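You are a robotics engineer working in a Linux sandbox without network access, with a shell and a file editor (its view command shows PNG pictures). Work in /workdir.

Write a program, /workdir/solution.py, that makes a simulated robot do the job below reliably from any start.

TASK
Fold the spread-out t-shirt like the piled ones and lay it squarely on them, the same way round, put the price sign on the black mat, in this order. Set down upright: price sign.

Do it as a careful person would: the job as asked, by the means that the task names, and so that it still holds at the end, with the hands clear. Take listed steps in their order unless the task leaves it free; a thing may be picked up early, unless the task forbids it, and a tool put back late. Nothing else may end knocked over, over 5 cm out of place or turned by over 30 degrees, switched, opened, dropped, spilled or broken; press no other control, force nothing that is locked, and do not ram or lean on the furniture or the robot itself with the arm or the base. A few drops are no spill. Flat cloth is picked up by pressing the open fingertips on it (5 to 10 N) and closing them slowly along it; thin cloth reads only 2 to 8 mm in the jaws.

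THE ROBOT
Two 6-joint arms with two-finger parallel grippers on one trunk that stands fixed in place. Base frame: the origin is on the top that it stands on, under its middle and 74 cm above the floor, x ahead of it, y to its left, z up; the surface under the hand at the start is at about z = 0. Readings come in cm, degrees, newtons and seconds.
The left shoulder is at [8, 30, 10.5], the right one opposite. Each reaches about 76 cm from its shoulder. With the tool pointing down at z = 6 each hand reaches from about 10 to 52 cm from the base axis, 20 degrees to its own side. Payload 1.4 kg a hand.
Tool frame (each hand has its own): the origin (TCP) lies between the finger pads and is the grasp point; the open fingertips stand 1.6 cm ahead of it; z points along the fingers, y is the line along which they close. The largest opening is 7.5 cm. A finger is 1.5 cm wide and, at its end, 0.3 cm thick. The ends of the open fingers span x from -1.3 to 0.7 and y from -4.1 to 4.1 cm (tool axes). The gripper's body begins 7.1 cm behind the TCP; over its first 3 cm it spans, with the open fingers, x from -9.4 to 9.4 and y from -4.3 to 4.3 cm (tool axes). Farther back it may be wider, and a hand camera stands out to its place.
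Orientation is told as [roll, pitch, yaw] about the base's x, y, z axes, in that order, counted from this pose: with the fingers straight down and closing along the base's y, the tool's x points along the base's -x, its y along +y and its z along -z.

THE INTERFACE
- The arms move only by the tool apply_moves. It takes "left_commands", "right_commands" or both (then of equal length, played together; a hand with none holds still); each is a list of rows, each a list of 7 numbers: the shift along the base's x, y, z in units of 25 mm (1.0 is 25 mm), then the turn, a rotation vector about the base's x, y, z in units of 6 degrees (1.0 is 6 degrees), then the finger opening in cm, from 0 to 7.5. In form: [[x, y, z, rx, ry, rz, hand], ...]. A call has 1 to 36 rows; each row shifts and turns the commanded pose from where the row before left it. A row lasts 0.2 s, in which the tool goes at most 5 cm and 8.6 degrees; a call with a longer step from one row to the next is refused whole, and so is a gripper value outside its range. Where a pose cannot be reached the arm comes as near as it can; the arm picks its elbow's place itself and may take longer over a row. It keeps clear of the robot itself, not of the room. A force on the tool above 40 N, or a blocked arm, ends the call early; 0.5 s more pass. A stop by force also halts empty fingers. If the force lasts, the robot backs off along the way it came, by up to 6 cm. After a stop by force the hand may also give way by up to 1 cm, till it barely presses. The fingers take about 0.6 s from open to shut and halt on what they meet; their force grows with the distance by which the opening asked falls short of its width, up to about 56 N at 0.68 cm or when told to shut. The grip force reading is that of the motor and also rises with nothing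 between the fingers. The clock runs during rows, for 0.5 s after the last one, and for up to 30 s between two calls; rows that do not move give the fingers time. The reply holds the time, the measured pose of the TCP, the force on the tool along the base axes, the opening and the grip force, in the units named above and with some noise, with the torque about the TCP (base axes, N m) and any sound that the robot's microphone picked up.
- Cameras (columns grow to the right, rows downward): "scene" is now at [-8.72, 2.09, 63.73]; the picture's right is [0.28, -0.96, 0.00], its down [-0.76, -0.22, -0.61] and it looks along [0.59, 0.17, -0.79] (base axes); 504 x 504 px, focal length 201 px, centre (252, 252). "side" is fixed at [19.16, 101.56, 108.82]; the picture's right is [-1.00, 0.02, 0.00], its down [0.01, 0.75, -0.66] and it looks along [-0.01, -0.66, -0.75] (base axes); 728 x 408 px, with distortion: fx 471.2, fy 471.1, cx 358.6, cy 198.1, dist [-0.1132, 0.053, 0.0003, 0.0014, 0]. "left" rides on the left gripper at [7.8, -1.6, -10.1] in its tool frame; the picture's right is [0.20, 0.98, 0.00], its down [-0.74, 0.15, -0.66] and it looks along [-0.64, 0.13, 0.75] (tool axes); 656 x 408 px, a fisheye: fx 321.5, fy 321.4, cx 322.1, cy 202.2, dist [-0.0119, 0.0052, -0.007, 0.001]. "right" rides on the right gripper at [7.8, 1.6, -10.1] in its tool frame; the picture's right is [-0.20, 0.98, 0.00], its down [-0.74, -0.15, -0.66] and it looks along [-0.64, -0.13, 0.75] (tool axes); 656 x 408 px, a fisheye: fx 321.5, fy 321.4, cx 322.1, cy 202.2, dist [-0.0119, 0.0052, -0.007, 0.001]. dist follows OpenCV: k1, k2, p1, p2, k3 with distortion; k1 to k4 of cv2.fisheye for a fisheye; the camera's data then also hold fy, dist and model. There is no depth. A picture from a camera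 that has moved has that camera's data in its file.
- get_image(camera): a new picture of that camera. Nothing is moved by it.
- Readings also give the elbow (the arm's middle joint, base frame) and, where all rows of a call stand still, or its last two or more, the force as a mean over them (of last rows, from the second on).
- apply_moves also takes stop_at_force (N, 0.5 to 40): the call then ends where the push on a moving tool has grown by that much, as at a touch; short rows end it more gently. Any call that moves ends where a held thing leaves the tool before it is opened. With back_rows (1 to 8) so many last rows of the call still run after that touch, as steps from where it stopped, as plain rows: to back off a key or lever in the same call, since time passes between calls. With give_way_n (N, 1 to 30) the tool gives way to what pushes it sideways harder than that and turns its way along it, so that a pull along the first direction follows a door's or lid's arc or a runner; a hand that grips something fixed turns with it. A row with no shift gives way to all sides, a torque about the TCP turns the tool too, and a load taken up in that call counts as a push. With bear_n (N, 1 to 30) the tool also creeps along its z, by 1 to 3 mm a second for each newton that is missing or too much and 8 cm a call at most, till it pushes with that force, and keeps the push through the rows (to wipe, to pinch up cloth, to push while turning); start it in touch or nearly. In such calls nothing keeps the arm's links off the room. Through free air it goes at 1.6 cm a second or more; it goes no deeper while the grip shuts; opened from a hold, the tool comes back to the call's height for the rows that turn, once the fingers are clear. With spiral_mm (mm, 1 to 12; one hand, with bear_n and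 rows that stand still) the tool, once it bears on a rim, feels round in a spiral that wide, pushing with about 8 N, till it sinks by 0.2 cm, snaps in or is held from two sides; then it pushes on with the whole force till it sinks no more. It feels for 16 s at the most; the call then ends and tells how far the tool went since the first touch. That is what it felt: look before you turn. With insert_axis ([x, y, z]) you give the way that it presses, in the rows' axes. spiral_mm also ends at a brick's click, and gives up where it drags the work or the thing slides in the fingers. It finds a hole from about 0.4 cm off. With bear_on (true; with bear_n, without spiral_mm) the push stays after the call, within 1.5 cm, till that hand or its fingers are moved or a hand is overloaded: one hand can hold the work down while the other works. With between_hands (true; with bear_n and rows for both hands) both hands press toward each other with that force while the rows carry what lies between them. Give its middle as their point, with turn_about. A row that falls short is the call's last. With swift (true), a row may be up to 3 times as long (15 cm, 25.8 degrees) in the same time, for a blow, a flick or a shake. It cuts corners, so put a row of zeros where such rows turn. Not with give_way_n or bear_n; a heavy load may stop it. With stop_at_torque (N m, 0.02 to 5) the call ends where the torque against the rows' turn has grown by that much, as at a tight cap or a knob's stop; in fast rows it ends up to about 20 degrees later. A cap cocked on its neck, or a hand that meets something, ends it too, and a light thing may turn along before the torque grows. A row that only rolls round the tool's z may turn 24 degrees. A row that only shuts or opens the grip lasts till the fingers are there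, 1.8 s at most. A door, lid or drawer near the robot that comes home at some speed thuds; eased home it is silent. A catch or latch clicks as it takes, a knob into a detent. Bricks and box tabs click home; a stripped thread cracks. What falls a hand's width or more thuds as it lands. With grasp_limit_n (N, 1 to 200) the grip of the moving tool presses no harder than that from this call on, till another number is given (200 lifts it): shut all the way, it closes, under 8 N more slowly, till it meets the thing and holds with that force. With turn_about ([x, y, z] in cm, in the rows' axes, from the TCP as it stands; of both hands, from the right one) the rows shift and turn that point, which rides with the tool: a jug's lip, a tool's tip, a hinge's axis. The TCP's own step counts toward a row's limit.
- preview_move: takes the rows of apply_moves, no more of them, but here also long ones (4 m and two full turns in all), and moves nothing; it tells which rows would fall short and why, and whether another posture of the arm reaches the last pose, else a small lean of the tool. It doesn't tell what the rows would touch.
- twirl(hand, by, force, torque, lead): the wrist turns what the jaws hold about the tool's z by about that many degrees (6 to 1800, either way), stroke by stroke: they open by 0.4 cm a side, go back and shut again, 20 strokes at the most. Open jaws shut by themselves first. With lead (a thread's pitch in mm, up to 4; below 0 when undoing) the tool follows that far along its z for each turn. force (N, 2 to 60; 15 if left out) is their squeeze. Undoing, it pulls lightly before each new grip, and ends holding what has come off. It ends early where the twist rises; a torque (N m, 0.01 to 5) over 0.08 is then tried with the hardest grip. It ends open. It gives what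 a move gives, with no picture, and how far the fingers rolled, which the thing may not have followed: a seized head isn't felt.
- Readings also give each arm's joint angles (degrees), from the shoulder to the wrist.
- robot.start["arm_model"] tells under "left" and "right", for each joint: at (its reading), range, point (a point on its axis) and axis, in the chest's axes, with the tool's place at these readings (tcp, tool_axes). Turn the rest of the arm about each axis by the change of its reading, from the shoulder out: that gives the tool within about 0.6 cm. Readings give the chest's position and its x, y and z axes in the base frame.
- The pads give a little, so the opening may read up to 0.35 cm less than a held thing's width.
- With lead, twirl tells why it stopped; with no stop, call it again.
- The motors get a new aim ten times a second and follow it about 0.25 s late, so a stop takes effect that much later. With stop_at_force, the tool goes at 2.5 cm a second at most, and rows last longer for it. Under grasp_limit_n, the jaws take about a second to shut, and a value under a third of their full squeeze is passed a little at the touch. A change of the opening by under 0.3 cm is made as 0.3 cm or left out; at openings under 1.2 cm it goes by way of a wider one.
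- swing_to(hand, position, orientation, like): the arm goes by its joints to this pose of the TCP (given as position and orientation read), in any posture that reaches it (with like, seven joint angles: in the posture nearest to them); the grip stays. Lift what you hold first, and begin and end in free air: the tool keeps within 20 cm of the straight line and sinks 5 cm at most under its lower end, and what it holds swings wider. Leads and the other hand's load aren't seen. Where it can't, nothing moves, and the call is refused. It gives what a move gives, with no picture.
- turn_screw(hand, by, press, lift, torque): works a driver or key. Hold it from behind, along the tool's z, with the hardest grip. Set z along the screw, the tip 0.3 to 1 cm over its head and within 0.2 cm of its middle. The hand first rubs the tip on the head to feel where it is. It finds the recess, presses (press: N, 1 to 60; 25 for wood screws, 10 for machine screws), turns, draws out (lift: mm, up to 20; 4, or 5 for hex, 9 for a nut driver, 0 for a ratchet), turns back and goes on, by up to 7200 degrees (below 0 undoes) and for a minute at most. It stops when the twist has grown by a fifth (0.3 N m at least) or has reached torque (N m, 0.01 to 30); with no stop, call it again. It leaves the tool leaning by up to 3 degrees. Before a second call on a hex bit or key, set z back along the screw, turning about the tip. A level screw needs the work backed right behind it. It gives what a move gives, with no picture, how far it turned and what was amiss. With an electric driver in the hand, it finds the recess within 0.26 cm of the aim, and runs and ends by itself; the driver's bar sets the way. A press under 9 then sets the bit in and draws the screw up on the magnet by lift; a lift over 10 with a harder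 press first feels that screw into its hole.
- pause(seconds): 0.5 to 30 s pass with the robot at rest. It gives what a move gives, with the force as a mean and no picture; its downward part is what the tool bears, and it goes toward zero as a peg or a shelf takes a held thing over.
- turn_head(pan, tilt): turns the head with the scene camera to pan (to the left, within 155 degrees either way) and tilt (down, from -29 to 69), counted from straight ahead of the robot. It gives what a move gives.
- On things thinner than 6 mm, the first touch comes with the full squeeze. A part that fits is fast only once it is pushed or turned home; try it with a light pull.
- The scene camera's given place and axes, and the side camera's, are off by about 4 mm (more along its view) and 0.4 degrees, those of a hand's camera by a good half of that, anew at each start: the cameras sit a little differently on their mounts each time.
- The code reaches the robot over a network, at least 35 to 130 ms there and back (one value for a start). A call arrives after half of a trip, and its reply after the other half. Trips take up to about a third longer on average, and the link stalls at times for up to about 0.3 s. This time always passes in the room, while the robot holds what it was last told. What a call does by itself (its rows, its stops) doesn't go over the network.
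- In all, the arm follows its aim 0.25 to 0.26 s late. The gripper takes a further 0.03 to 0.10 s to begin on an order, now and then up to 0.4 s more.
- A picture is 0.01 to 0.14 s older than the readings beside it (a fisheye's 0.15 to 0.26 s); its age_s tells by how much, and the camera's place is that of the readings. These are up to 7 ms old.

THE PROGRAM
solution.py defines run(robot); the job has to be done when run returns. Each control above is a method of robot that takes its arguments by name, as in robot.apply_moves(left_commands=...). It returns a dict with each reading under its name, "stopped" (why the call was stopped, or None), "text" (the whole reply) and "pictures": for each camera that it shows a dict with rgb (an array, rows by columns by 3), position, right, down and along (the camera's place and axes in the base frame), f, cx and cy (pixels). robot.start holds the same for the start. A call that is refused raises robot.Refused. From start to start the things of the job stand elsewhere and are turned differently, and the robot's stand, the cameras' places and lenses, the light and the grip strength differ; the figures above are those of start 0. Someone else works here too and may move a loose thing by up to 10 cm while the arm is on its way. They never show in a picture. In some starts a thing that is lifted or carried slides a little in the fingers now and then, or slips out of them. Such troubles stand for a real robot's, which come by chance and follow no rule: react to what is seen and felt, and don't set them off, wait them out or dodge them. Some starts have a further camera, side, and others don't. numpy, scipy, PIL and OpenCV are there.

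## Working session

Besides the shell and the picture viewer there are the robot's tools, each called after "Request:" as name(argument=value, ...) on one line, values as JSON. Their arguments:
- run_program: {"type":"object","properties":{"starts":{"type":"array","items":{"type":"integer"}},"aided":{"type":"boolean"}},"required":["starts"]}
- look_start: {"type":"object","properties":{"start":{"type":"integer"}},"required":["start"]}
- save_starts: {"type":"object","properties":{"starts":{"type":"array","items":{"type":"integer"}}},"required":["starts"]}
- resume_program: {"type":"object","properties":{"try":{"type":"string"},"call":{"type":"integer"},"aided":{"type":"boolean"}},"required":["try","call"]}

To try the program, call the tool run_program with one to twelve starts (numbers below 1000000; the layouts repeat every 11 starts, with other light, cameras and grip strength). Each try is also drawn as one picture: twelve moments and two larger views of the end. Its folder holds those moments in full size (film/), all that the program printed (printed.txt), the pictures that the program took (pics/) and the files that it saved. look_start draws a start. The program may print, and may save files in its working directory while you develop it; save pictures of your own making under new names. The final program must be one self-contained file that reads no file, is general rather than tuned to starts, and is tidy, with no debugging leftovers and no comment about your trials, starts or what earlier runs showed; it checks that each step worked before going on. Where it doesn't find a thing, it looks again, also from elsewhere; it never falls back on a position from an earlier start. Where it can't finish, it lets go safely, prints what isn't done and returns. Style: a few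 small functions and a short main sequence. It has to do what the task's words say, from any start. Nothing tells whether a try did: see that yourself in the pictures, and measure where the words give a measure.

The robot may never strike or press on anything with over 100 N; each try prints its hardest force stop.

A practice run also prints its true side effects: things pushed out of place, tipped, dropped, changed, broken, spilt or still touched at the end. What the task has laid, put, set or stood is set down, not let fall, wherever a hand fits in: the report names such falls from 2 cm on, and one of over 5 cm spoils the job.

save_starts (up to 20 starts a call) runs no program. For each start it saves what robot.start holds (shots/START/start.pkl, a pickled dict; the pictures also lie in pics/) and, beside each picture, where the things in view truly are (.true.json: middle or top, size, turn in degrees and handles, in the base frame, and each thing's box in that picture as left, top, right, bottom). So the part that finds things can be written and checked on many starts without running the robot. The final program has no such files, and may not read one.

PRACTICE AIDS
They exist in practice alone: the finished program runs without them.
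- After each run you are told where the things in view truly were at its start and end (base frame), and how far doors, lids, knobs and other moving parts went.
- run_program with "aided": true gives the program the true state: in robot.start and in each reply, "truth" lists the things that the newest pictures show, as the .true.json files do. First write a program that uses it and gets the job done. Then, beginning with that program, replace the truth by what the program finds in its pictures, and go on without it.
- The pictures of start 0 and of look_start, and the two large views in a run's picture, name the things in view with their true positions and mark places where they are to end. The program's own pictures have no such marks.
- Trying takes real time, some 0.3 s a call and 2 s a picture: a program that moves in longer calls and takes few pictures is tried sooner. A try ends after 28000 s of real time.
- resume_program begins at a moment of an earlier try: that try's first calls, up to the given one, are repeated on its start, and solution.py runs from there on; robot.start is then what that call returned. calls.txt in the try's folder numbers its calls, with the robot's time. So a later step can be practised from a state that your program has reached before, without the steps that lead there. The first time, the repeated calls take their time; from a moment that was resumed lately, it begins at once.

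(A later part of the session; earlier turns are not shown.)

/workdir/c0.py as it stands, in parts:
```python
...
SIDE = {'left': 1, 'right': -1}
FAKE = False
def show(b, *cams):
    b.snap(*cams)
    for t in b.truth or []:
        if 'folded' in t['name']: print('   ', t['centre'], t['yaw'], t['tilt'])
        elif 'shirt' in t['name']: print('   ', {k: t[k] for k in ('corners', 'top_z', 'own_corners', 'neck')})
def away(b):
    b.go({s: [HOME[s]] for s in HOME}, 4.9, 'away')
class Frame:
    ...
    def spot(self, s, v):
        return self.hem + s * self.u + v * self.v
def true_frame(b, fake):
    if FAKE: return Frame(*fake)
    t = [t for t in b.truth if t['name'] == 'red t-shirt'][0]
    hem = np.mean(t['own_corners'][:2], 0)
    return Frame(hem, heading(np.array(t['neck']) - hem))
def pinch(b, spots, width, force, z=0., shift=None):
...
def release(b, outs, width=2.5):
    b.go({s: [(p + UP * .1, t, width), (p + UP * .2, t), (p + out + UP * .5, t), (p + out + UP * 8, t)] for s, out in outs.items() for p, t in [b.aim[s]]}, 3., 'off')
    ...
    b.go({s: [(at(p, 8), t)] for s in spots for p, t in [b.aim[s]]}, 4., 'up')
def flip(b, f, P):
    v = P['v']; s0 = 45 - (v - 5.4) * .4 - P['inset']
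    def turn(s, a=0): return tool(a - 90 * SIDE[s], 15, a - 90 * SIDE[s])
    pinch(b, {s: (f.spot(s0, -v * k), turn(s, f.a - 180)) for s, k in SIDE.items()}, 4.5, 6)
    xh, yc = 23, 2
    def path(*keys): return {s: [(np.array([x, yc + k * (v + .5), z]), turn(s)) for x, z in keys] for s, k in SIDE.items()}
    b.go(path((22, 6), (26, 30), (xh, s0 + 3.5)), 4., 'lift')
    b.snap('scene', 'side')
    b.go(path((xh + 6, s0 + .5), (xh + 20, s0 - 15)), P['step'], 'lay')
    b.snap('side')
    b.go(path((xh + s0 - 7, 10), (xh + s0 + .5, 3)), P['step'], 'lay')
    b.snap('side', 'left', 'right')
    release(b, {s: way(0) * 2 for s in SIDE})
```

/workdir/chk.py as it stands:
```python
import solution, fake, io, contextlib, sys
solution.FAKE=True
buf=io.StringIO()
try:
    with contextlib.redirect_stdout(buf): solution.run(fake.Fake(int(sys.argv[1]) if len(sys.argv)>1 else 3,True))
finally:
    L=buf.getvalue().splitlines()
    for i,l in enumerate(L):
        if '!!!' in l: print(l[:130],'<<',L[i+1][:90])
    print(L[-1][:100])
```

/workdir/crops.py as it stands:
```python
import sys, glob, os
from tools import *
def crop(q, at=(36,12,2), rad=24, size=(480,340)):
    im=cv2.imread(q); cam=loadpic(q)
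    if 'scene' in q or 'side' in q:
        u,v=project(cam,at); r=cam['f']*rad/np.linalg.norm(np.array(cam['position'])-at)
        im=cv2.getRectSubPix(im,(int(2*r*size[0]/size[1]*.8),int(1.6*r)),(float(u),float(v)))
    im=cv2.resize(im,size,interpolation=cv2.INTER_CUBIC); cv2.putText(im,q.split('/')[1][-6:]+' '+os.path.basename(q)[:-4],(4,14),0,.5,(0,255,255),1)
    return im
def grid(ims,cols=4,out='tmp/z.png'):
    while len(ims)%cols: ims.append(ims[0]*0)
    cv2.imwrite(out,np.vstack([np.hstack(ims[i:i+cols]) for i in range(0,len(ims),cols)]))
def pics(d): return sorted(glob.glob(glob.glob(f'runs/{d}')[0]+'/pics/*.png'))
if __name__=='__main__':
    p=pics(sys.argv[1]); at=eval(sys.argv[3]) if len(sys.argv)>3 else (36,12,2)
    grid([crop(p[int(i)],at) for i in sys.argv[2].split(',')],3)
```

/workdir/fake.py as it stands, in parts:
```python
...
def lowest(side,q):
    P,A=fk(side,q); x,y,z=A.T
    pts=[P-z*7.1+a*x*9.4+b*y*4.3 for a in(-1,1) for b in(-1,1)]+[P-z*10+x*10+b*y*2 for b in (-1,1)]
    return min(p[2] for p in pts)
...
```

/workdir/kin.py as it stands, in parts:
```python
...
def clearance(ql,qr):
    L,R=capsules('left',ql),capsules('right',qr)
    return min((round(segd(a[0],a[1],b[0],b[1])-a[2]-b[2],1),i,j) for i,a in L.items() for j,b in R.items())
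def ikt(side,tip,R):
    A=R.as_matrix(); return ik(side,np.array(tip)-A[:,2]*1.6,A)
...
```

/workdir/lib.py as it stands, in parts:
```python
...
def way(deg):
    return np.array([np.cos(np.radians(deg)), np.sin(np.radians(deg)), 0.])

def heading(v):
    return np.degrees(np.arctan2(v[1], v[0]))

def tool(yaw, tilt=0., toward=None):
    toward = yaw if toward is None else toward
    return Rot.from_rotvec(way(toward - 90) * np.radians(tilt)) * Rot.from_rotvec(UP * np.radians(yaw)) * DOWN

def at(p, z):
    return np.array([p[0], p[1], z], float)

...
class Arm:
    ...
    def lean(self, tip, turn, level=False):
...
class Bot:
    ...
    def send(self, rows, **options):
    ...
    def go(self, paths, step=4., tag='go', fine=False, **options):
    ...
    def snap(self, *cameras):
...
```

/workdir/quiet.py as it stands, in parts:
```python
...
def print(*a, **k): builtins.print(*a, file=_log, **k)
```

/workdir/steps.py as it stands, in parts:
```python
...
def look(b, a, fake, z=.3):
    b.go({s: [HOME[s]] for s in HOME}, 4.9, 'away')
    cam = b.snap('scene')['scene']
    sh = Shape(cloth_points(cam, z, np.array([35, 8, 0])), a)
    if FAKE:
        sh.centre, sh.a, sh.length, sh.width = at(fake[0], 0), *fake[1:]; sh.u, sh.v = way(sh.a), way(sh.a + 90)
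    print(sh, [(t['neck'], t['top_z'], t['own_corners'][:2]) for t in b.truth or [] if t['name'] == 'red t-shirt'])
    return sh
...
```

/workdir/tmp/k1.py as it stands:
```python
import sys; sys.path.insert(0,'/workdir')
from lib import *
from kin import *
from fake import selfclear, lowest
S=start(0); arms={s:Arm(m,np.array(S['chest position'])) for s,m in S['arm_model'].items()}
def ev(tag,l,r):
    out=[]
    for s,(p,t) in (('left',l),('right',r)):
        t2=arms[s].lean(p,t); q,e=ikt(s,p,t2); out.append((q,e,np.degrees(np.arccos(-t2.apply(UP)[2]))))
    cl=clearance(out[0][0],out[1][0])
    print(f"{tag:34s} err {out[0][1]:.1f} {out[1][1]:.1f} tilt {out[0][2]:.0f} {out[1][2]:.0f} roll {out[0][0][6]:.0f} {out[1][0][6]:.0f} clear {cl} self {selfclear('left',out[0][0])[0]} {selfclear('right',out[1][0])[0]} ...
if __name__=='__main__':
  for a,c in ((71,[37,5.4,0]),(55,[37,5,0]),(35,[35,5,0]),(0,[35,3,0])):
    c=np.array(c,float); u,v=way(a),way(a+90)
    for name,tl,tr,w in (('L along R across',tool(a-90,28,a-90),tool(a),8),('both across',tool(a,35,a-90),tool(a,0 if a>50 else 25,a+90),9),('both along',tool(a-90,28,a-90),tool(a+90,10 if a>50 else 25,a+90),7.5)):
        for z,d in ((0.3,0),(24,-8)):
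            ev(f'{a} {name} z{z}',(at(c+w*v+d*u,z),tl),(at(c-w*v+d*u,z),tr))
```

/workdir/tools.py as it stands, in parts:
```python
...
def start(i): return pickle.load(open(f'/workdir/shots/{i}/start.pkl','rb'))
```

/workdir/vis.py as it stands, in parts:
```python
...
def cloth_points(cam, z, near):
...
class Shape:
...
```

Request:
run_program(starts=[0,1,2,3], aided=true)

```text
start 0: the program ran to its end; ended at 41 s after 28 calls; force stops 0; side effects: none; picture: runs/015_start0/film.png
truly, at the start (base frame, cm): red t-shirt middle [34.5, 12.1, 0.2], its own corners (two of the hem, then the upper outer ends) [[59.9, -0.9, 0.2], [54.9, 32.0, 0.2], [19.4, 35.4, 0.3], [26.9, -14.5, 0.3]], the middle of its top edge [14.4, 9.1, 0.2], 100% lying open; price sign middle [16.4, -16.8, 3.0], turned 103.0 degrees; black mat top [21.0, 47.0, 0.2], turned 90.0 degrees; folded red t-shirt middle [44.2, 52.2, 3.1], turned 91.0 degrees; folded red t-shirt middle [43.1, 52.9, 1.0], turned 89.0 degrees
truly, at the end (base frame, cm): red t-shirt middle [49.8, 2.4, 0.4], its own corners (two of the hem, then the upper outer ends) [[32.1, -7.3, 0.2], [36.4, 14.4, 0.3], [56.8, 17.6, 0.1], [54.2, -12.6, 2.9]], the middle of its top edge [62.4, 2.5, -6.9], 67% lying open; price sign middle [16.4, -16.8, 3.0], turned 103.0 degrees; black mat top [21.0, 47.0, 0.2], turned 90.0 degrees; folded red t-shirt middle [44.2, 52.2, 3.1], turned 91.0 degrees; folded red t-shirt middle [43.1, 52.9, 1.0], turned 89.0 degrees

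start 1: the program ran to its end; ended at 34 s after 28 calls; force stops 0; side effects: none; picture: runs/015_start1/film.png
truly, at the start (base frame, cm): red t-shirt middle [29.6, 3.5, 0.2], its own corners (two of the hem, then the upper outer ends) [[55.4, -8.7, 0.2], [49.3, 24.1, 0.2], [13.7, 26.2, 0.2], [22.9, -23.4, 0.3]], the middle of its top edge [9.7, -0.2, 0.2], 100% lying open; price sign middle [5.8, -14.6, 3.0], turned 131.0 degrees; black mat top [21.0, 47.0, 0.2], turned 90.0 degrees; folded red t-shirt middle [44.2, 52.2, 3.1], turned 91.0 degrees; folded red t-shirt middle [43.1, 52.9, 1.0], turned 89.0 degrees
truly, at the end (base frame, cm): red t-shirt middle [49.9, 1.8, 0.3], its own corners (two of the hem, then the upper outer ends) [[35.5, -12.5, 0.2], [37.1, 15.2, 0.1], [58.0, 20.5, 0.1], [58.5, -16.6, 0.1]], the middle of its top edge [62.3, 2.5, -6.9], 69% lying open; price sign middle [5.8, -14.6, 3.0], turned 131.0 degrees; folded red t-shirt middle [44.2, 52.2, 3.1], turned 91.0 degrees; folded red t-shirt middle [43.1, 52.9, 1.0], turned 89.0 degrees

start 2: the program ran to its end; ended at 37 s after 28 calls; force stops 0; side effects: none; picture: runs/015_start2/film.png
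truly, at the start (base frame, cm): red t-shirt middle [31.8, 7.8, 0.2], its own corners (two of the hem, then the upper outer ends) [[55.8, -7.6, 0.2], [54.0, 25.6, 0.2], [19.0, 32.4, 0.3], [21.6, -18.0, 0.3]], the middle of its top edge [11.5, 6.7, 0.2], 100% lying open; price sign middle [10.7, -14.0, 3.0], turned -60.0 degrees; black mat top [21.0, 47.0, 0.2], turned 90.0 degrees; folded red t-shirt middle [44.2, 52.2, 3.1], turned 91.0 degrees; folded red t-shirt middle [43.1, 52.9, 1.0], turned 89.0 degrees
truly, at the end (base frame, cm): red t-shirt middle [50.0, 1.8, 0.7], its own corners (two of the hem, then the upper outer ends) [[38.3, -12.4, 0.1], [37.4, 17.9, 0.2], [61.6, 25.2, 1.2], [58.4, -22.7, 1.1]], the middle of its top edge [56.9, 1.5, 0.6], 74% lying open; price sign middle [10.7, -14.0, 3.0], turned -60.0 degrees; black mat top [21.0, 47.0, 0.2], turned 90.0 degrees; folded red t-shirt middle [44.2, 52.2, 3.1], turned 91.0 degrees; folded red t-shirt middle [43.1, 52.9, 1.0], turned 89.0 degrees

start 3: the program ran to its end; ended at 37 s after 28 calls; force stops 0; side effects: none; picture: runs/015_start3/film.png
truly, at the start (base frame, cm): red t-shirt middle [35.4, 11.7, 0.2], its own corners (two of the hem, then the upper outer ends) [[59.7, -3.3, 0.2], [57.3, 29.9, 0.2], [22.2, 36.0, 0.3], [25.8, -14.3, 0.3]], the middle of its top edge [15.2, 10.2, 0.2], 100% lying open; price sign middle [2.1, -13.1, 3.0], turned -128.0 degrees; black mat top [21.0, 47.0, 0.2], turned 90.0 degrees; folded red t-shirt middle [44.2, 52.2, 3.1], turned 91.0 degrees; folded red t-shirt middle [43.1, 52.9, 1.0], turned 89.0 degrees
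truly, at the end (base frame, cm): red t-shirt middle [51.2, 1.9, -0.3], its own corners (two of the hem, then the upper outer ends) [[35.0, -11.9, 0.5], [34.0, 13.1, 0.2], [60.8, 25.4, 0.2], [58.2, -20.1, 0.5]], the middle of its top edge [61.7, 1.8, -8.4], 74% lying open; price sign middle [2.1, -13.1, 3.0], turned -128.0 degrees; black mat top [21.0, 47.0, 0.2], turned 90.0 degrees; folded red t-shirt middle [44.2, 52.2, 3.1], turned 91.0 degrees; folded red t-shirt middle [43.1, 52.9, 1.0], turned 89.0 degrees
```

```bash
cd /workdir && python - <<'EOF'
from crops import *
ims=[]
for i in range(4):
    p=pics(f'015_start{i}')
    if i==3: print([x.split('/')[-1] for x in p])
    sc=[x for x in p if 'scene' in x]; sd=[x for x in p if 'side' in x]
    ims+=[crop(sc[-2],(25,3,25),36),crop(p[-4] if not sd else p[-4],(45,3,5),34),crop(sc[-1],(45,3,0),34)]
grid(ims,3)
EOF
cat runs/015_start3/log.txt | cut -c1-200
```

```text
['000_left.png', '000_right.png', '000_scene.png', '000_side.png', '002_scene.png', '009_scene.png', '012_left.png', '014_right.png', '017_left.png', '018_right.png', '020_scene.png', '021_side.png', '023_side.png', '025_side.png', '026_left.png', '027_right.png', '031_scene.png', '032_side.png']
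{'inset': 2.0, 'step': 4.5, 'v': 15}
away 1s  |l [28.3 42.4 12. ] e[0.3 0.4 0. ] r[0 0 1] F[5 2 2] g7.50 |r [ 34.  -32.6  11.9] e[ 0.   0.4 -0.1] r[ 0  1 -1] F[6 1 3] g7.50
    {'corners': [[25.8, -14.3, 0.3], [59.7, -3.3, 0.2], [57.3, 29.9, 0.2], [22.2, 36.0, 0.3]], 'top_z': 0.9, 'own_corners': [[59.7, -3.3, 0.2], [57.3, 29.9, 0.2], [22.2, 36.0, 0.3], [25.8, -14.3, 0.3]
    [44.2, 52.2, 3.1] 91.0 0
    [43.1, 52.9, 1.0] 89.0 0
down 4s  |l [37.4 23.8  0.9] e[-0.3 -0.1  0.4] r[ 0  1 -1] F[0 0 1] g6.00 |r [39.4 -0.1  1.5] e[-0. -0.  1.] r[0 0 1] F[2 2 2] g6.00
slide 7s  |l [40.6 16.3  0.2] e[0.1 0.3 0.9] r[-1 -1 -1] F[-6  4  5] g6.00 |r [40.2 -7.3  0.3] e[-0.3  0.7  0.9] r[ 1  1 -1] F[6 5 4] g6.00
up 8s  |l [41.  16.   6.7] e[ 0.5  0.  -1.3] r[0 0 0] F[ 0  1 -2] g6.00 |r [40.6 -7.5  7.1] e[ 0.1  0.5 -0.9] r[0 1 0] F[ 0  1 -3] g6.00
away 10s  |l [28.5 42.1 11.4] e[ 0.5  0.1 -0.6] r[1 0 1] F[4 3 2] g6.00 |r [ 34.4 -32.6  11.6] e[ 0.4  0.4 -0.4] r[ 0  0 -3] F[5 0 2] g6.00
    {'corners': [[24.9, -19.8, 0.2], [59.8, -11.9, 0.2], [59.9, 21.4, 0.2], [26.5, 30.5, 0.3]], 'top_z': 0.9, 'own_corners': [[59.8, -11.9, 0.2], [59.9, 21.4, 0.2], [26.5, 30.5, 0.3], [24.9, -19.8, 0.
    [44.2, 52.2, 3.1] 91.0 0
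    [43.1, 52.9, 1.0] 89.0 0
hover 14s  |l [20.6 21.1  3.4] e[-0.4  0.6 -0.1] r[1 1 1] F[1 1 2] g4.50 |r [ 20.1 -10.3   4.2] e[-0.3 -0.8  0.7] r[-1  1 -1] F[0 0 2] g4.50
touch 15s  |l [21.5 20.2  0.9] e[ 0.6 -0.3  0.1] r[0 0 0] F[1 1 3] g4.50 |r [20.9 -8.8  0.9] e[0.5 0.6 0.1] r[ 0  0 -1] F[ 1 -1  3] g4.50
pinch 23s  |l [22.9 19.6  0.5] F[2 1 9] g0.27 |r [21.9 -8.   0.6] F[0 0 8] g0.39
lift 27s  |l [22.6 16.7 42.2] e[-0.4 -0.8 -0.4] r[ 0  1 -3] F[ 1  1 -3] g0.27 |r [ 22.9 -13.1  41.9] e[-0.1  0.4 -0.7] r[-1  1  2] F[ 2 -2 -2] g0.36
lay 29s  |l [42.5 17.2 23.9] e[-0.5 -0.3 -0.3] r[0 1 0] F[-4  1 -5] g0.27 |r [ 42.9 -13.1  23.8] e[-0.1  0.4 -0.4] r[0 0 0] F[-6 -1 -8] g0.36
lay 32s  |l [61.8 17.   3.3] e[-0.9 -0.5  0.3] r[0 1 0] F[-13   1  -4] g0.27 |r [ 61.6 -13.    3. ] e[-1.1  0.5  0. ] r[0 2 0] F[-13  -2  -3] g0.36
off 34s  |l [64.7 17.3 10.6] e[ 0.  -0.2 -0.4] r[ 0  1 -1] F[ 9 -3  2] g2.49 |r [ 64.3 -13.4   9. ] e[-0.4  0.1 -2. ] r[-1  2  1] F[ 0  0 -2] g2.46
away 37s  |l [28.6 42.4 11.7] e[ 0.6  0.4 -0.3] r[ 0  0 -1] F[5 3 1] g2.49 |r [ 34.8 -32.8  11.6] e[ 0.8  0.2 -0.4] r[0 0 1] F[5 0 3] g2.46
    {'corners': [[31.2, -9.5, 0.8], [61.3, -18.5, 0.0], [60.8, 25.4, 0.2], [30.3, 12.3, 1.1]], 'top_z': 2.8, 'own_corners': [[35.0, -11.9, 0.5], [34.0, 13.1, 0.2], [60.8, 25.4, 0.2], [58.2, -20.1, 0.5
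    [44.2, 52.2, 3.1] 91.0 0
    [43.1, 52.9, 1.0] 89.0 0
```

View /workdir/tmp/z.png

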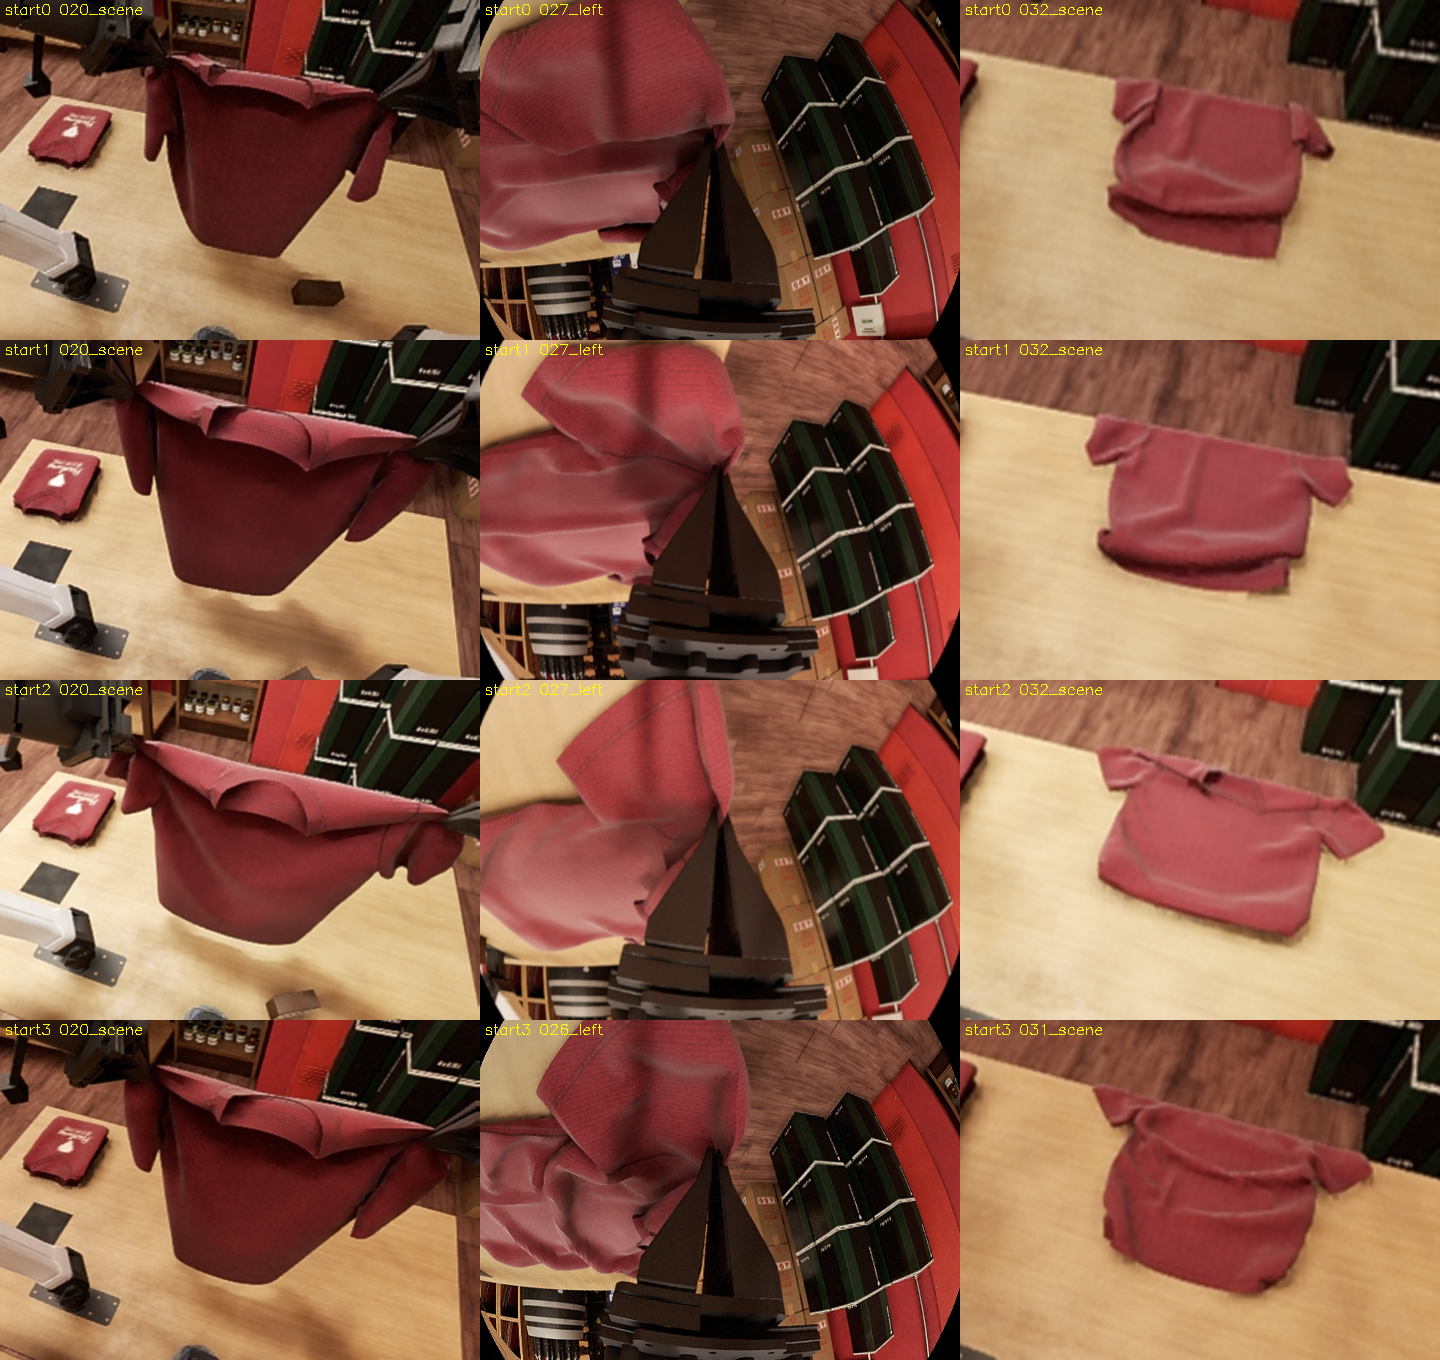

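```bash
cd /workdir/tmp && cat > k3.py <<'EOF'
from k1 import *
for a,c in ((60,[33,9,0]),(55,[33,8,0]),(55,[33,3,0]),(50,[33,8,0]),(45,[33,8,0])):
    c=np.array(c,float); u,v=way(a),way(a+90); w=7.2
    for tl,tr in ((28,18),(35,10),(35,18),(40,5)):
        worst=[]
        for z,d in ((0.3,2.5),(17.5,-3),(2,17)):
            l=(at(c+w*v+d*u,z),tool(a-90,tl,a-90)); r=(at(c-w*v+d*u,z),tool(a+90,tr,a+90))
            out=[]
            for s,(p,t) in (('left',l),('right',r)):
                t2=arms[s].lean(p,t); q,e=ikt(s,p,t2); out.append((q,e,np.degrees((t2*t.inv()).magnitude())))
            cl=clearance(out[0][0],out[1][0])
            worst.append(f"e{max(out[0][1],out[1][1]):.1f} lean {out[0][2]:.0f}/{out[1][2]:.0f} roll {out[0][0][6]:.0f}/{out[1][0][6]:.0f} cl {cl[0]} {cl[1][:4]}-{cl[2][:4]} low {lowest('left',out[0][0]):.1f}")
        print(a,c[:2],tl,tr,' | '.join(worst))
EOF
python k3.py; cat ../e4.py | tail -40
```

```text
60 [33.  9.] 28 18 e0.0 lean 0/5 roll 5/-103 cl 4.2 body-body low 3.6 | e0.0 lean 0/18 roll 17/-101 cl 3.8 body-body low 20.8 | e0.0 lean 0/36 roll -26/-90 cl 4.5 body-body low 5.3
60 [33.  9.] 35 10 e0.0 lean 0/3 roll 5/-101 cl 4.1 body-body low 2.0 | e0.0 lean 0/16 roll 18/-100 cl 3.8 body-body low 19.2 | e0.0 lean 0/34 roll -27/-93 cl 4.6 body-body low 3.7
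60 [33.  9.] 35 18 e0.0 lean 0/5 roll 5/-103 cl 5.6 body-body low 2.0 | e0.0 lean 0/18 roll 18/-101 cl 5.2 body-body low 19.2 | e0.0 lean 0/36 roll -27/-90 cl 5.7 body-body low 3.7
60 [33.  9.] 40 5 e0.0 lean 0/1 roll 5/-99 cl 4.3 body-body low 0.9 | e0.0 lean 0/15 roll 18/-99 cl 4.0 body-body low 18.1 | e0.0 lean 0/34 roll -27/-94 cl 4.9 body-body low 2.6
55 [33.  8.] 28 18 e0.0 lean 0/2 roll 0/-100 cl 4.3 body-body low 3.6 | e0.0 lean 0/16 roll 12/-97 cl 4.1 body-body low 20.8 | e0.0 lean 0/33 roll -29/-88 cl 4.7 body-body low 5.3
55 [33.  8.] 35 10 e0.0 lean 0/0 roll 0/-97 cl 4.2 body-body low 2.0 | e0.0 lean 0/15 roll 12/-96 cl 4.0 body-body low 19.2 | e0.0 lean 0/32 roll -30/-90 cl 4.8 body-body low 3.7
55 [33.  8.] 35 18 e0.0 lean 0/2 roll 0/-100 cl 5.7 body-body low 2.0 | e0.0 lean 0/16 roll 12/-97 cl 5.5 body-body low 19.2 | e0.0 lean 0/33 roll -30/-88 cl 5.9 body-body low 3.7
55 [33.  8.] 40 5 e0.0 lean 0/0 roll 0/-96 cl 4.3 body-body low 0.9 | e0.0 lean 0/14 roll 12/-95 cl 4.2 body-body low 18.1 | e0.0 lean 0/31 roll -30/-91 cl 5.0 body-body low 2.6
55 [33.  3.] 28 18 e0.0 lean 0/0 roll 8/-105 cl 4.3 body-body low 3.6 | e0.0 lean 0/15 roll 18/-103 cl 3.8 body-body low 20.8 | e0.0 lean 0/25 roll -20/-94 cl 4.2 body-body low 5.3
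55 [33.  3.] 35 10 e0.0 lean 0/0 roll 8/-102 cl 4.2 body-body low 2.0 | e0.0 lean 0/13 roll 19/-101 cl 3.8 body-body low 19.2 | e0.0 lean 0/24 roll -20/-95 cl 4.2 body-body low 3.7
55 [33.  3.] 35 18 e0.0 lean 0/0 roll 8/-105 cl 5.8 body-body low 2.0 | e0.0 lean 0/15 roll 19/-103 cl 5.2 body-body low 19.2 | e0.0 lean 0/25 roll -20/-94 cl 5.5 body-body low 3.7
55 [33.  3.] 40 5 e0.0 lean 0/0 roll 8/-100 cl 4.3 body-body low 0.9 | e0.0 lean 0/11 roll 19/-100 cl 4.0 body-body low 18.1 | e0.0 lean 0/23 roll -20/-95 cl 4.4 body-body low 2.6
50 [33.  8.] 28 18 e0.0 lean 0/0 roll -7/-96 cl 4.3 body-body low 3.6 | e0.0 lean 0/15 roll 5/-92 cl 4.3 body-body low 20.8 | e0.0 lean 0/31 roll -34/-84 cl 4.9 body-body low 5.3
50 [33.  8.] 35 10 e0.0 lean 0/0 roll -7/-93 cl 4.2 body-body low 2.0 | e0.0 lean 0/14 roll 6/-90 cl 4.3 body-body low 19.2 | e0.0 lean 0/31 roll -35/-86 cl 5.1 body-body low 3.7
50 [33.  8.] 35 18 e0.0 lean 0/0 roll -7/-96 cl 5.8 body-body low 2.0 | e0.0 lean 0/15 roll 6/-92 cl 5.7 body-body low 19.2 | e0.0 lean 0/31 roll -35/-84 cl 6.2 body-body low 3.7
50 [33.  8.] 40 5 e0.0 lean 0/0 roll -7/-91 cl 4.3 body-body low 0.9 | e0.0 lean 0/13 roll 6/-89 cl 4.4 body-body low 18.1 | e0.0 lean 0/31 roll -35/-88 cl 5.3 body-body low 2.6
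45 [33.  8.] 28 18 e0.0 lean 0/0 roll -13/-91 cl 4.3 body-body low 3.6 | e0.0 lean 0/13 roll -1/-87 cl 4.5 body-body low 20.8 | e0.0 lean 0/29 roll -39/-81 cl 5.1 body-body low 5.3
45 [33.  8.] 35 10 e0.0 lean 0/0 roll -13/-88 cl 4.2 body-body low 2.0 | e0.0 lean 0/13 roll -1/-85 cl 4.5 body-body low 19.2 | e0.0 lean 0/29 roll -39/-83 cl 5.2 body-body low 3.7
45 [33.  8.] 35 18 e0.0 lean 0/0 roll -13/-91 cl 5.8 body-body low 2.0 | e0.0 lean 0/13 roll -1/-87 cl 5.9 body-body low 19.2 | e0.0 lean 0/29 roll -39/-81 cl 6.5 body-body low 3.7
45 [33.  8.] 40 5 e0.0 lean 0/0 roll -14/-86 cl 4.3 body-body low 0.9 | e0.0 lean 0/13 roll -1/-84 cl 4.6 body-body low 18.1 | e0.0 lean 0/30 roll -39/-84 cl 5.5 body-body low 2.6
    def spots(c, a, z, w, k=0):
        if P['grip'] == 'along':
            return {'left': (at(c + w * way(a + 90), z), tool(a - 90, 25, a - 90)), 'right': (at(c - w * way(a + 90), z), tool(a + 90, 25, a + 90))}
        return {'left': (at(c + w * way(a + 90), z), tool(a, 12 + 30 * k, a - 90)), 'right': (at(c - w * way(a + 90), z), tool(a, 12 + 20 * k, a + 90))}
    c = sh.spot(.8, 0)
    pinch(b, spots(c, sh.a, 0, w), P['hw'], P['hf'], **({'insert_axis': [0, 0, -1]} if P['axis'] else {}))
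    B, E = 35., np.array([42., 14, 0]); u = way(B); w += P['htaut']
    def path(*keys):
        return {s: [spots(p, a, z, w, 1)[s] for p, a, z in keys] for s in HOME}
    b.go(path((c, sh.a, 6), (c - 3 * sh.u, sh.a, 24)), 3., 'lift')
    b.snap('scene', 'side')
    b.go(path((E - 22 * u, B, 25), (E - 19 * u, B, 18), (E - 9 * u, B, 9), (E, B, 2.2)), 2.5, 'lay')
    b.snap('left', 'right')
    release(b, HOME, u * 1.5)
def run(robot):
    b = Bot(robot)
    key = round(robot.start['pictures']['scene']['f'])
    P = dict(width=4.5, taut=.4, drag=1.5, inset=2., grip='along', hw=4.5, hf=6, axis=True, htaut=.4)
    P.update({201: {}, 230: dict(axis=False), 250: dict(grip='across', inset=.7, hw=4.), 244: dict(hw=6.5, inset=1.8, hf=8), 246: dict(hw=3.5, width=3.5, inset=2.5),
              213: dict(grip='across', inset=2.5, hw=4., drag=3), 209: dict(htaut=0, drag=0, inset=3), 220: dict(htaut=1, drag=3, width=5.5, hf=9)}[key])
    print(P)
    sh = look(b, 5, ((35, 11), 5, 44.5, 33.3)); c, a = sh.centre, sh.a
    A, C = 53., np.array([34., 8, 0])
    def spots(c, a, z):
        u, v = way(a), way(a + 90)
        return {'left': (at(c + 12 * u + 10 * v, z), tool(a)), 'right': (at(c - 14 * u - 11 * v, z), tool(a))}
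    b.go({s: [(at(p, 9), t, 6.), (at(p, .5), t)] for s, (p, t) in spots(c, a, 0).items()}, 4.5, 'down')
    b.send({s: [[0] * 6 + [6.]] * 4 for s in HOME}, bear_n=3)
    z = {s: b.pose(s)[0][2] for s in HOME}
    b.go({s: [spots(c + (C - c) * k, a + (A - a) * k, z[s])[s] for k in np.linspace(0, 1, 11)[1:]] for s in HOME}, 4., 'spin', bear_n=3)
    b.go({s: [(at(p, 8), t)] for s in HOME for p, t in [b.pose(s)]}, 4., 'up')
    sh = look(b, A, (C, 50, 44.5, 33.3))
    flap = (sh.width - 19.4) / 2
    drape(b, sh, -1, flap, 2.5, P)
    sh = look(b, sh.a, (C + (-.8, 1.8, 0), 50, 44.5, 26.3))
    drape(b, sh, 1, flap, P['drag'], P)
    sh = look(b, sh.a, (C + (1, -1, 0), 50, 44.5, 19), 1.)
    half(b, sh, P)
    sh = look(b, 35, (C + (1, -1, 0), 35, 22.5, 19), 1.5)
    b.snap('side')
```

```bash
cd /workdir && python - <<'EOF'
s=open('c0.py').read()
s=s[:s.index('def flip(')]
s+='''def look(b, a, fake, z=.3, near=(33, 8)):
    away(b)
    cam = b.snap('scene')['scene']
    sh = Shape(cloth_points(cam, z, at(near, 0)), a)
    if FAKE:
        sh.centre, sh.a, sh.length, sh.width = at(fake[0], 0), *fake[1:]; sh.u, sh.v = way(sh.a), way(sh.a + 90)
    print(sh); show(b)
    return sh
def shift(b, sh, C, A, grips, z0=.5, width=6., yaw=0):
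    c, a = sh.centre, sh.a
    def spots(c, a, z):
        return {s: (at(c + du * way(a) + dv * way(a + 90), z), tool(a + yaw)) for s, (du, dv) in grips.items()}
    b.go({s: [(at(p, 9), t, width), (at(p, z0), t)] for s, (p, t) in spots(c, a, 0).items()}, 4.5, 'down')
    b.send({s: [[0] * 6 + [width]] * 4 for s in grips}, bear_n=3)
    z = {s: b.aim[s][0][2] for s in grips}
    b.go({s: [spots(c + (C - c) * k, a + (A - a) * k, z[s])[s] for k in np.linspace(0, 1, 9)[1:]] for s in grips}, 4., 'spin', bear_n=3)
    b.go({s: [(at(p, 9), t)] for s in grips for p, t in [b.aim[s]]}, 4., 'up')
def drape(b, sh, side, flap, drag, P):
    inward = -side * sh.v; w = side * (sh.width / 2 - flap)
    spots = {'right': (sh.spot(4.3 - sh.length / 2, w - side * P['taper']), tool(sh.a)), 'left': (sh.spot(sh.length / 2 - 3, w), tool(sh.a))}
    pinch(b, spots, P['width'], 6)
    def keys(s, path):
        p = spots[s][0] + sh.u * P['taut'] * SIDE[s]
        return [(at(p + inward * d, h), tool(sh.a, roll, heading(inward))) for d, h, roll in path]
    H = P['H']; far = side < 0
    b.go({s: keys(s, [(2, 4, 0), (H - 4, H, -8 if far else 22)]) for s in spots}, 3., 'lift')
    roll = 0 if far else 15
    b.go({s: keys(s, [(H - 7, H - 6.5, 0 if far else 20), (6 - drag, 4.5, roll), (P['width'] / 2 - 1 - drag, 1.5, roll)]) for s in spots}, 2., 'lay')
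    release(b, {s: -inward * 1.5 for s in spots})
def pair(c, a, w, z=0):
    return {s: (at(c + k * w * way(a + 90), z), tool(a - 90 * k, 23 + 5 * k, a - 90 * k)) for s, k in SIDE.items()}
def carry(keys, w):
    return {s: [pair(c, a, w, z)[s] for c, a, z in keys] for s in SIDE}
def half(b, sh, P):
    w = sh.width / 2 - P['inset']; a = sh.a; c = sh.spot(P['bias'], 0); h, back = P['h'], P['back']
    pinch(b, pair(c, a, w), P['hw'], 6)
    def path(*keys): return carry([(c + d * sh.u, a, z) for d, z in keys], w + .3)
    b.go(path((-1, 5), (-back / 2, h - 4), (-back, h)), 3., 'lift')
    b.go(path((-back, h)), 3., 'top', fine=True)
    b.snap('scene')
    b.go(path((5 - back, h), (15 - back, h / 2 + 1), (22 - back, 2.)), P['speed'], 'lay')
    b.snap('left', 'right')
    release(b, {s: sh.u * 1.5 for s in SIDE})
def true_pile(b, fake):
    if FAKE: return at(fake[0], 0), fake[1]
    t = max([t for t in b.truth if 'folded' in t['name']], key=lambda t: t['centre'][2])
    return at(t['centre'], 0), t['yaw'] % 180 - 90
def push(b, c0, a0, c1, a1, side, tilts):
    span = np.linalg.norm(c1 - c0); t0, t1 = -side * way(a0 + 90) * span, -side * way(a1 + 90) * span
    path = []
    for k in np.linspace(0, 1, 9):
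        c = c0 + (3 * k * k - 2 * k ** 3) * (c1 - c0) + k * (1 - k) ** 2 * t0 - k * k * (1 - k) * t1
        d = (6 * k - 6 * k * k) * (c1 - c0) + (1 - k) * (1 - 3 * k) * t0 - k * (2 - 3 * k) * t1
        a = heading(d); path.append((at(c - way(a) * (10.2 - 1.2 * k), 1.8), tool(a + 180, min(tilts, k * 4 * tilts), a)))
    p, t = path[0]; p = p + side * way(a0 + 90) * 3
    b.go({'left': [(at(b.aim['left'][0], 13), b.aim['left'][1], 7.5), (at(p, 13), t), (at(p, 3), t)]}, 4.9, 'over')
    b.go({'left': path}, 1.5, 'push')
    p, t = b.aim['left']; p = p + side * way(a1 + 90) * 4
    b.go({'left': [(p, t), (at(p, 13), t)]}, 4, 'off')
def stack(b, sh, C, A, P):
    w = sh.width / 2 - 2.2; c = sh.spot(sh.length / 2 - P['grab'], 0)
    pinch(b, pair(c, sh.a, w), 4.5, 6, z=1.)
    E = C + way(A) * (sh.length / 2 - .5)
    b.go(carry([(c, sh.a, 8.5), (c + (E - c) * .5, A, 8)], w + .3), 2., 'drag')
    b.snap('left', 'right', 'side')
    b.go(carry([(E, A, 6.5)], w + .3), 2., 'drag')
    b.snap('left', 'right')
    release(b, {s: way(A) * 1.5 for s in SIDE})
'''
open('c0.py','w').write(s)
EOF
cat > c2.py <<'EOF'
def run(robot):
    b = Bot(robot)
    key = round(robot.start['pictures']['scene']['f'])
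    P = dict(width=4.5, taut=.4, drag=1.5, H=17.5, taper=.4, inset=2.2, hw=4.5, bias=2.4, h=17.5, back=14, speed=3., grab=1.5)
    P.update({201: {}, 230: dict(h=18.5), 250: dict(bias=3, h=17), 244: dict(h=18.5, speed=4.9), 246: dict(h=19.5, bias=2), 213: dict(back=7, h=18.5), 209: dict(speed=4.9), 220: dict(bias=3, h=18, hw=5.5)}.get(key, {}))
    print(P)
    away(b); show(b, 'scene')
    f = true_frame(b, ((58, 13), 184))
    sh = look(b, f.a % 360 - 180, ((35, 11), 5, 44.8, 33.3))
    sh.centre, sh.a = f.spot(22.4, 0), f.a % 360 - 180
    A, C = 61., np.array([31.5, 8.5, 0])
    shift(b, sh, C, A, {'left': (12, 10), 'right': (-14, -11)})
    sh = look(b, A, (C, 58, 44.5, 33.3))
    flap = (sh.width - 19.2) / 2
    drape(b, sh, -1, flap, 2.5, P)
    sh = look(b, sh.a, (C + (-1.5, 1, 0), 58, 44.5, 26.3))
    drape(b, sh, 1, flap, P['drag'], P)
    sh = look(b, sh.a, (C + (1, -1, 0), 58, 44.5, 19), 1.)
    half(b, sh, P)
    sh = look(b, sh.a, (C + (1, -1, 0), 58, 23, 19), 1.5)
    C = np.array([18., 10.5, 0])
    shift(b, sh, C, -3, {'left': (2, 0)}, 2.5, 7.5)
    b.go({'left': [(at([22, 55], 14), tool(60))]}, 4.9, 'aside'); show(b, 'scene')
    c0, a0 = true_pile(b, ((44, 52.3), 0))
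    sh = Shape(cloth_points(b.snap('scene')['scene'], 1.5, C), 0) if not FAKE else sh
    if FAKE: sh.centre, sh.a, sh.u, sh.v = C, 0, way(0), way(90)
    print(sh)
    push(b, c0, a0, np.array([44, 13., 0]), 0, 1, 0)
    away(b); show(b, 'scene')
    c1, a1 = true_pile(b, ((44, 13), 0))
    stack(b, sh, c1, a1, P)
    away(b); show(b, 'scene')
    c1, a1 = true_pile(b, ((44, 13), 0))
    push(b, c1, a1, c0, a0, -1, 20)
    b.go({'left': [(at([36, 52], 22), tool(0), 7.5)]}, 4.9, 'view'); b.snap('left')
    b.go({'left': [(at([14, 58], 14), tool(70))]}, 4.9, 'aside')
    show(b, 'scene', 'side')
EOF
cat lib.py vis.py c0.py c2.py > solution.py; python chk.py 3
```

```text
    !!! 17 rows err 0.0 right 16 | arms 0.4 motor wrist 15 | self 5.9 cam upper left 8 | low 7.8 << hover 47s  |l [27.6 13.4  4.5] e[ 0. -0.  1.] r[0 0 0] F[0 1 1] g4.50 |r [40.   5.7  4.5] 
    !!! 3 rows err 0.0 right 2 | arms 0.6 motor wrist 0 | self 7.2 cam upper left 0 | low 4.1 << touch 48s  |l [27.6 13.4  0.8] e[ 0.  0. -0.] r[0 0 0] F[0 1 1] g4.50 |r [40.   5.7  0.8] 
    !!! 14 rows err 0.0 right 13 | arms 0.6 motor wrist 0 | self 7.5 cam upper left 0 | low 4.0 << pinch 52s  |l [27.6 13.4  0.8] F[0 1 1] g0.30 |r [40.   5.7  0.8] F[0 0 0] g0.30
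    !!! 10 rows err 0.0 right 9 | arms 2.4 body body 0 | self 7.1 cam upper left 1 | low 5.8 << lift 54s  |l [19.9  1.7 19.5] e[ 0. -0.  1.] r[0 0 0] F[0 1 1] g0.30 |r [32.8 -6.4 19.5] e
    [43.1, 52.9, 1.0] 89.0 0
```

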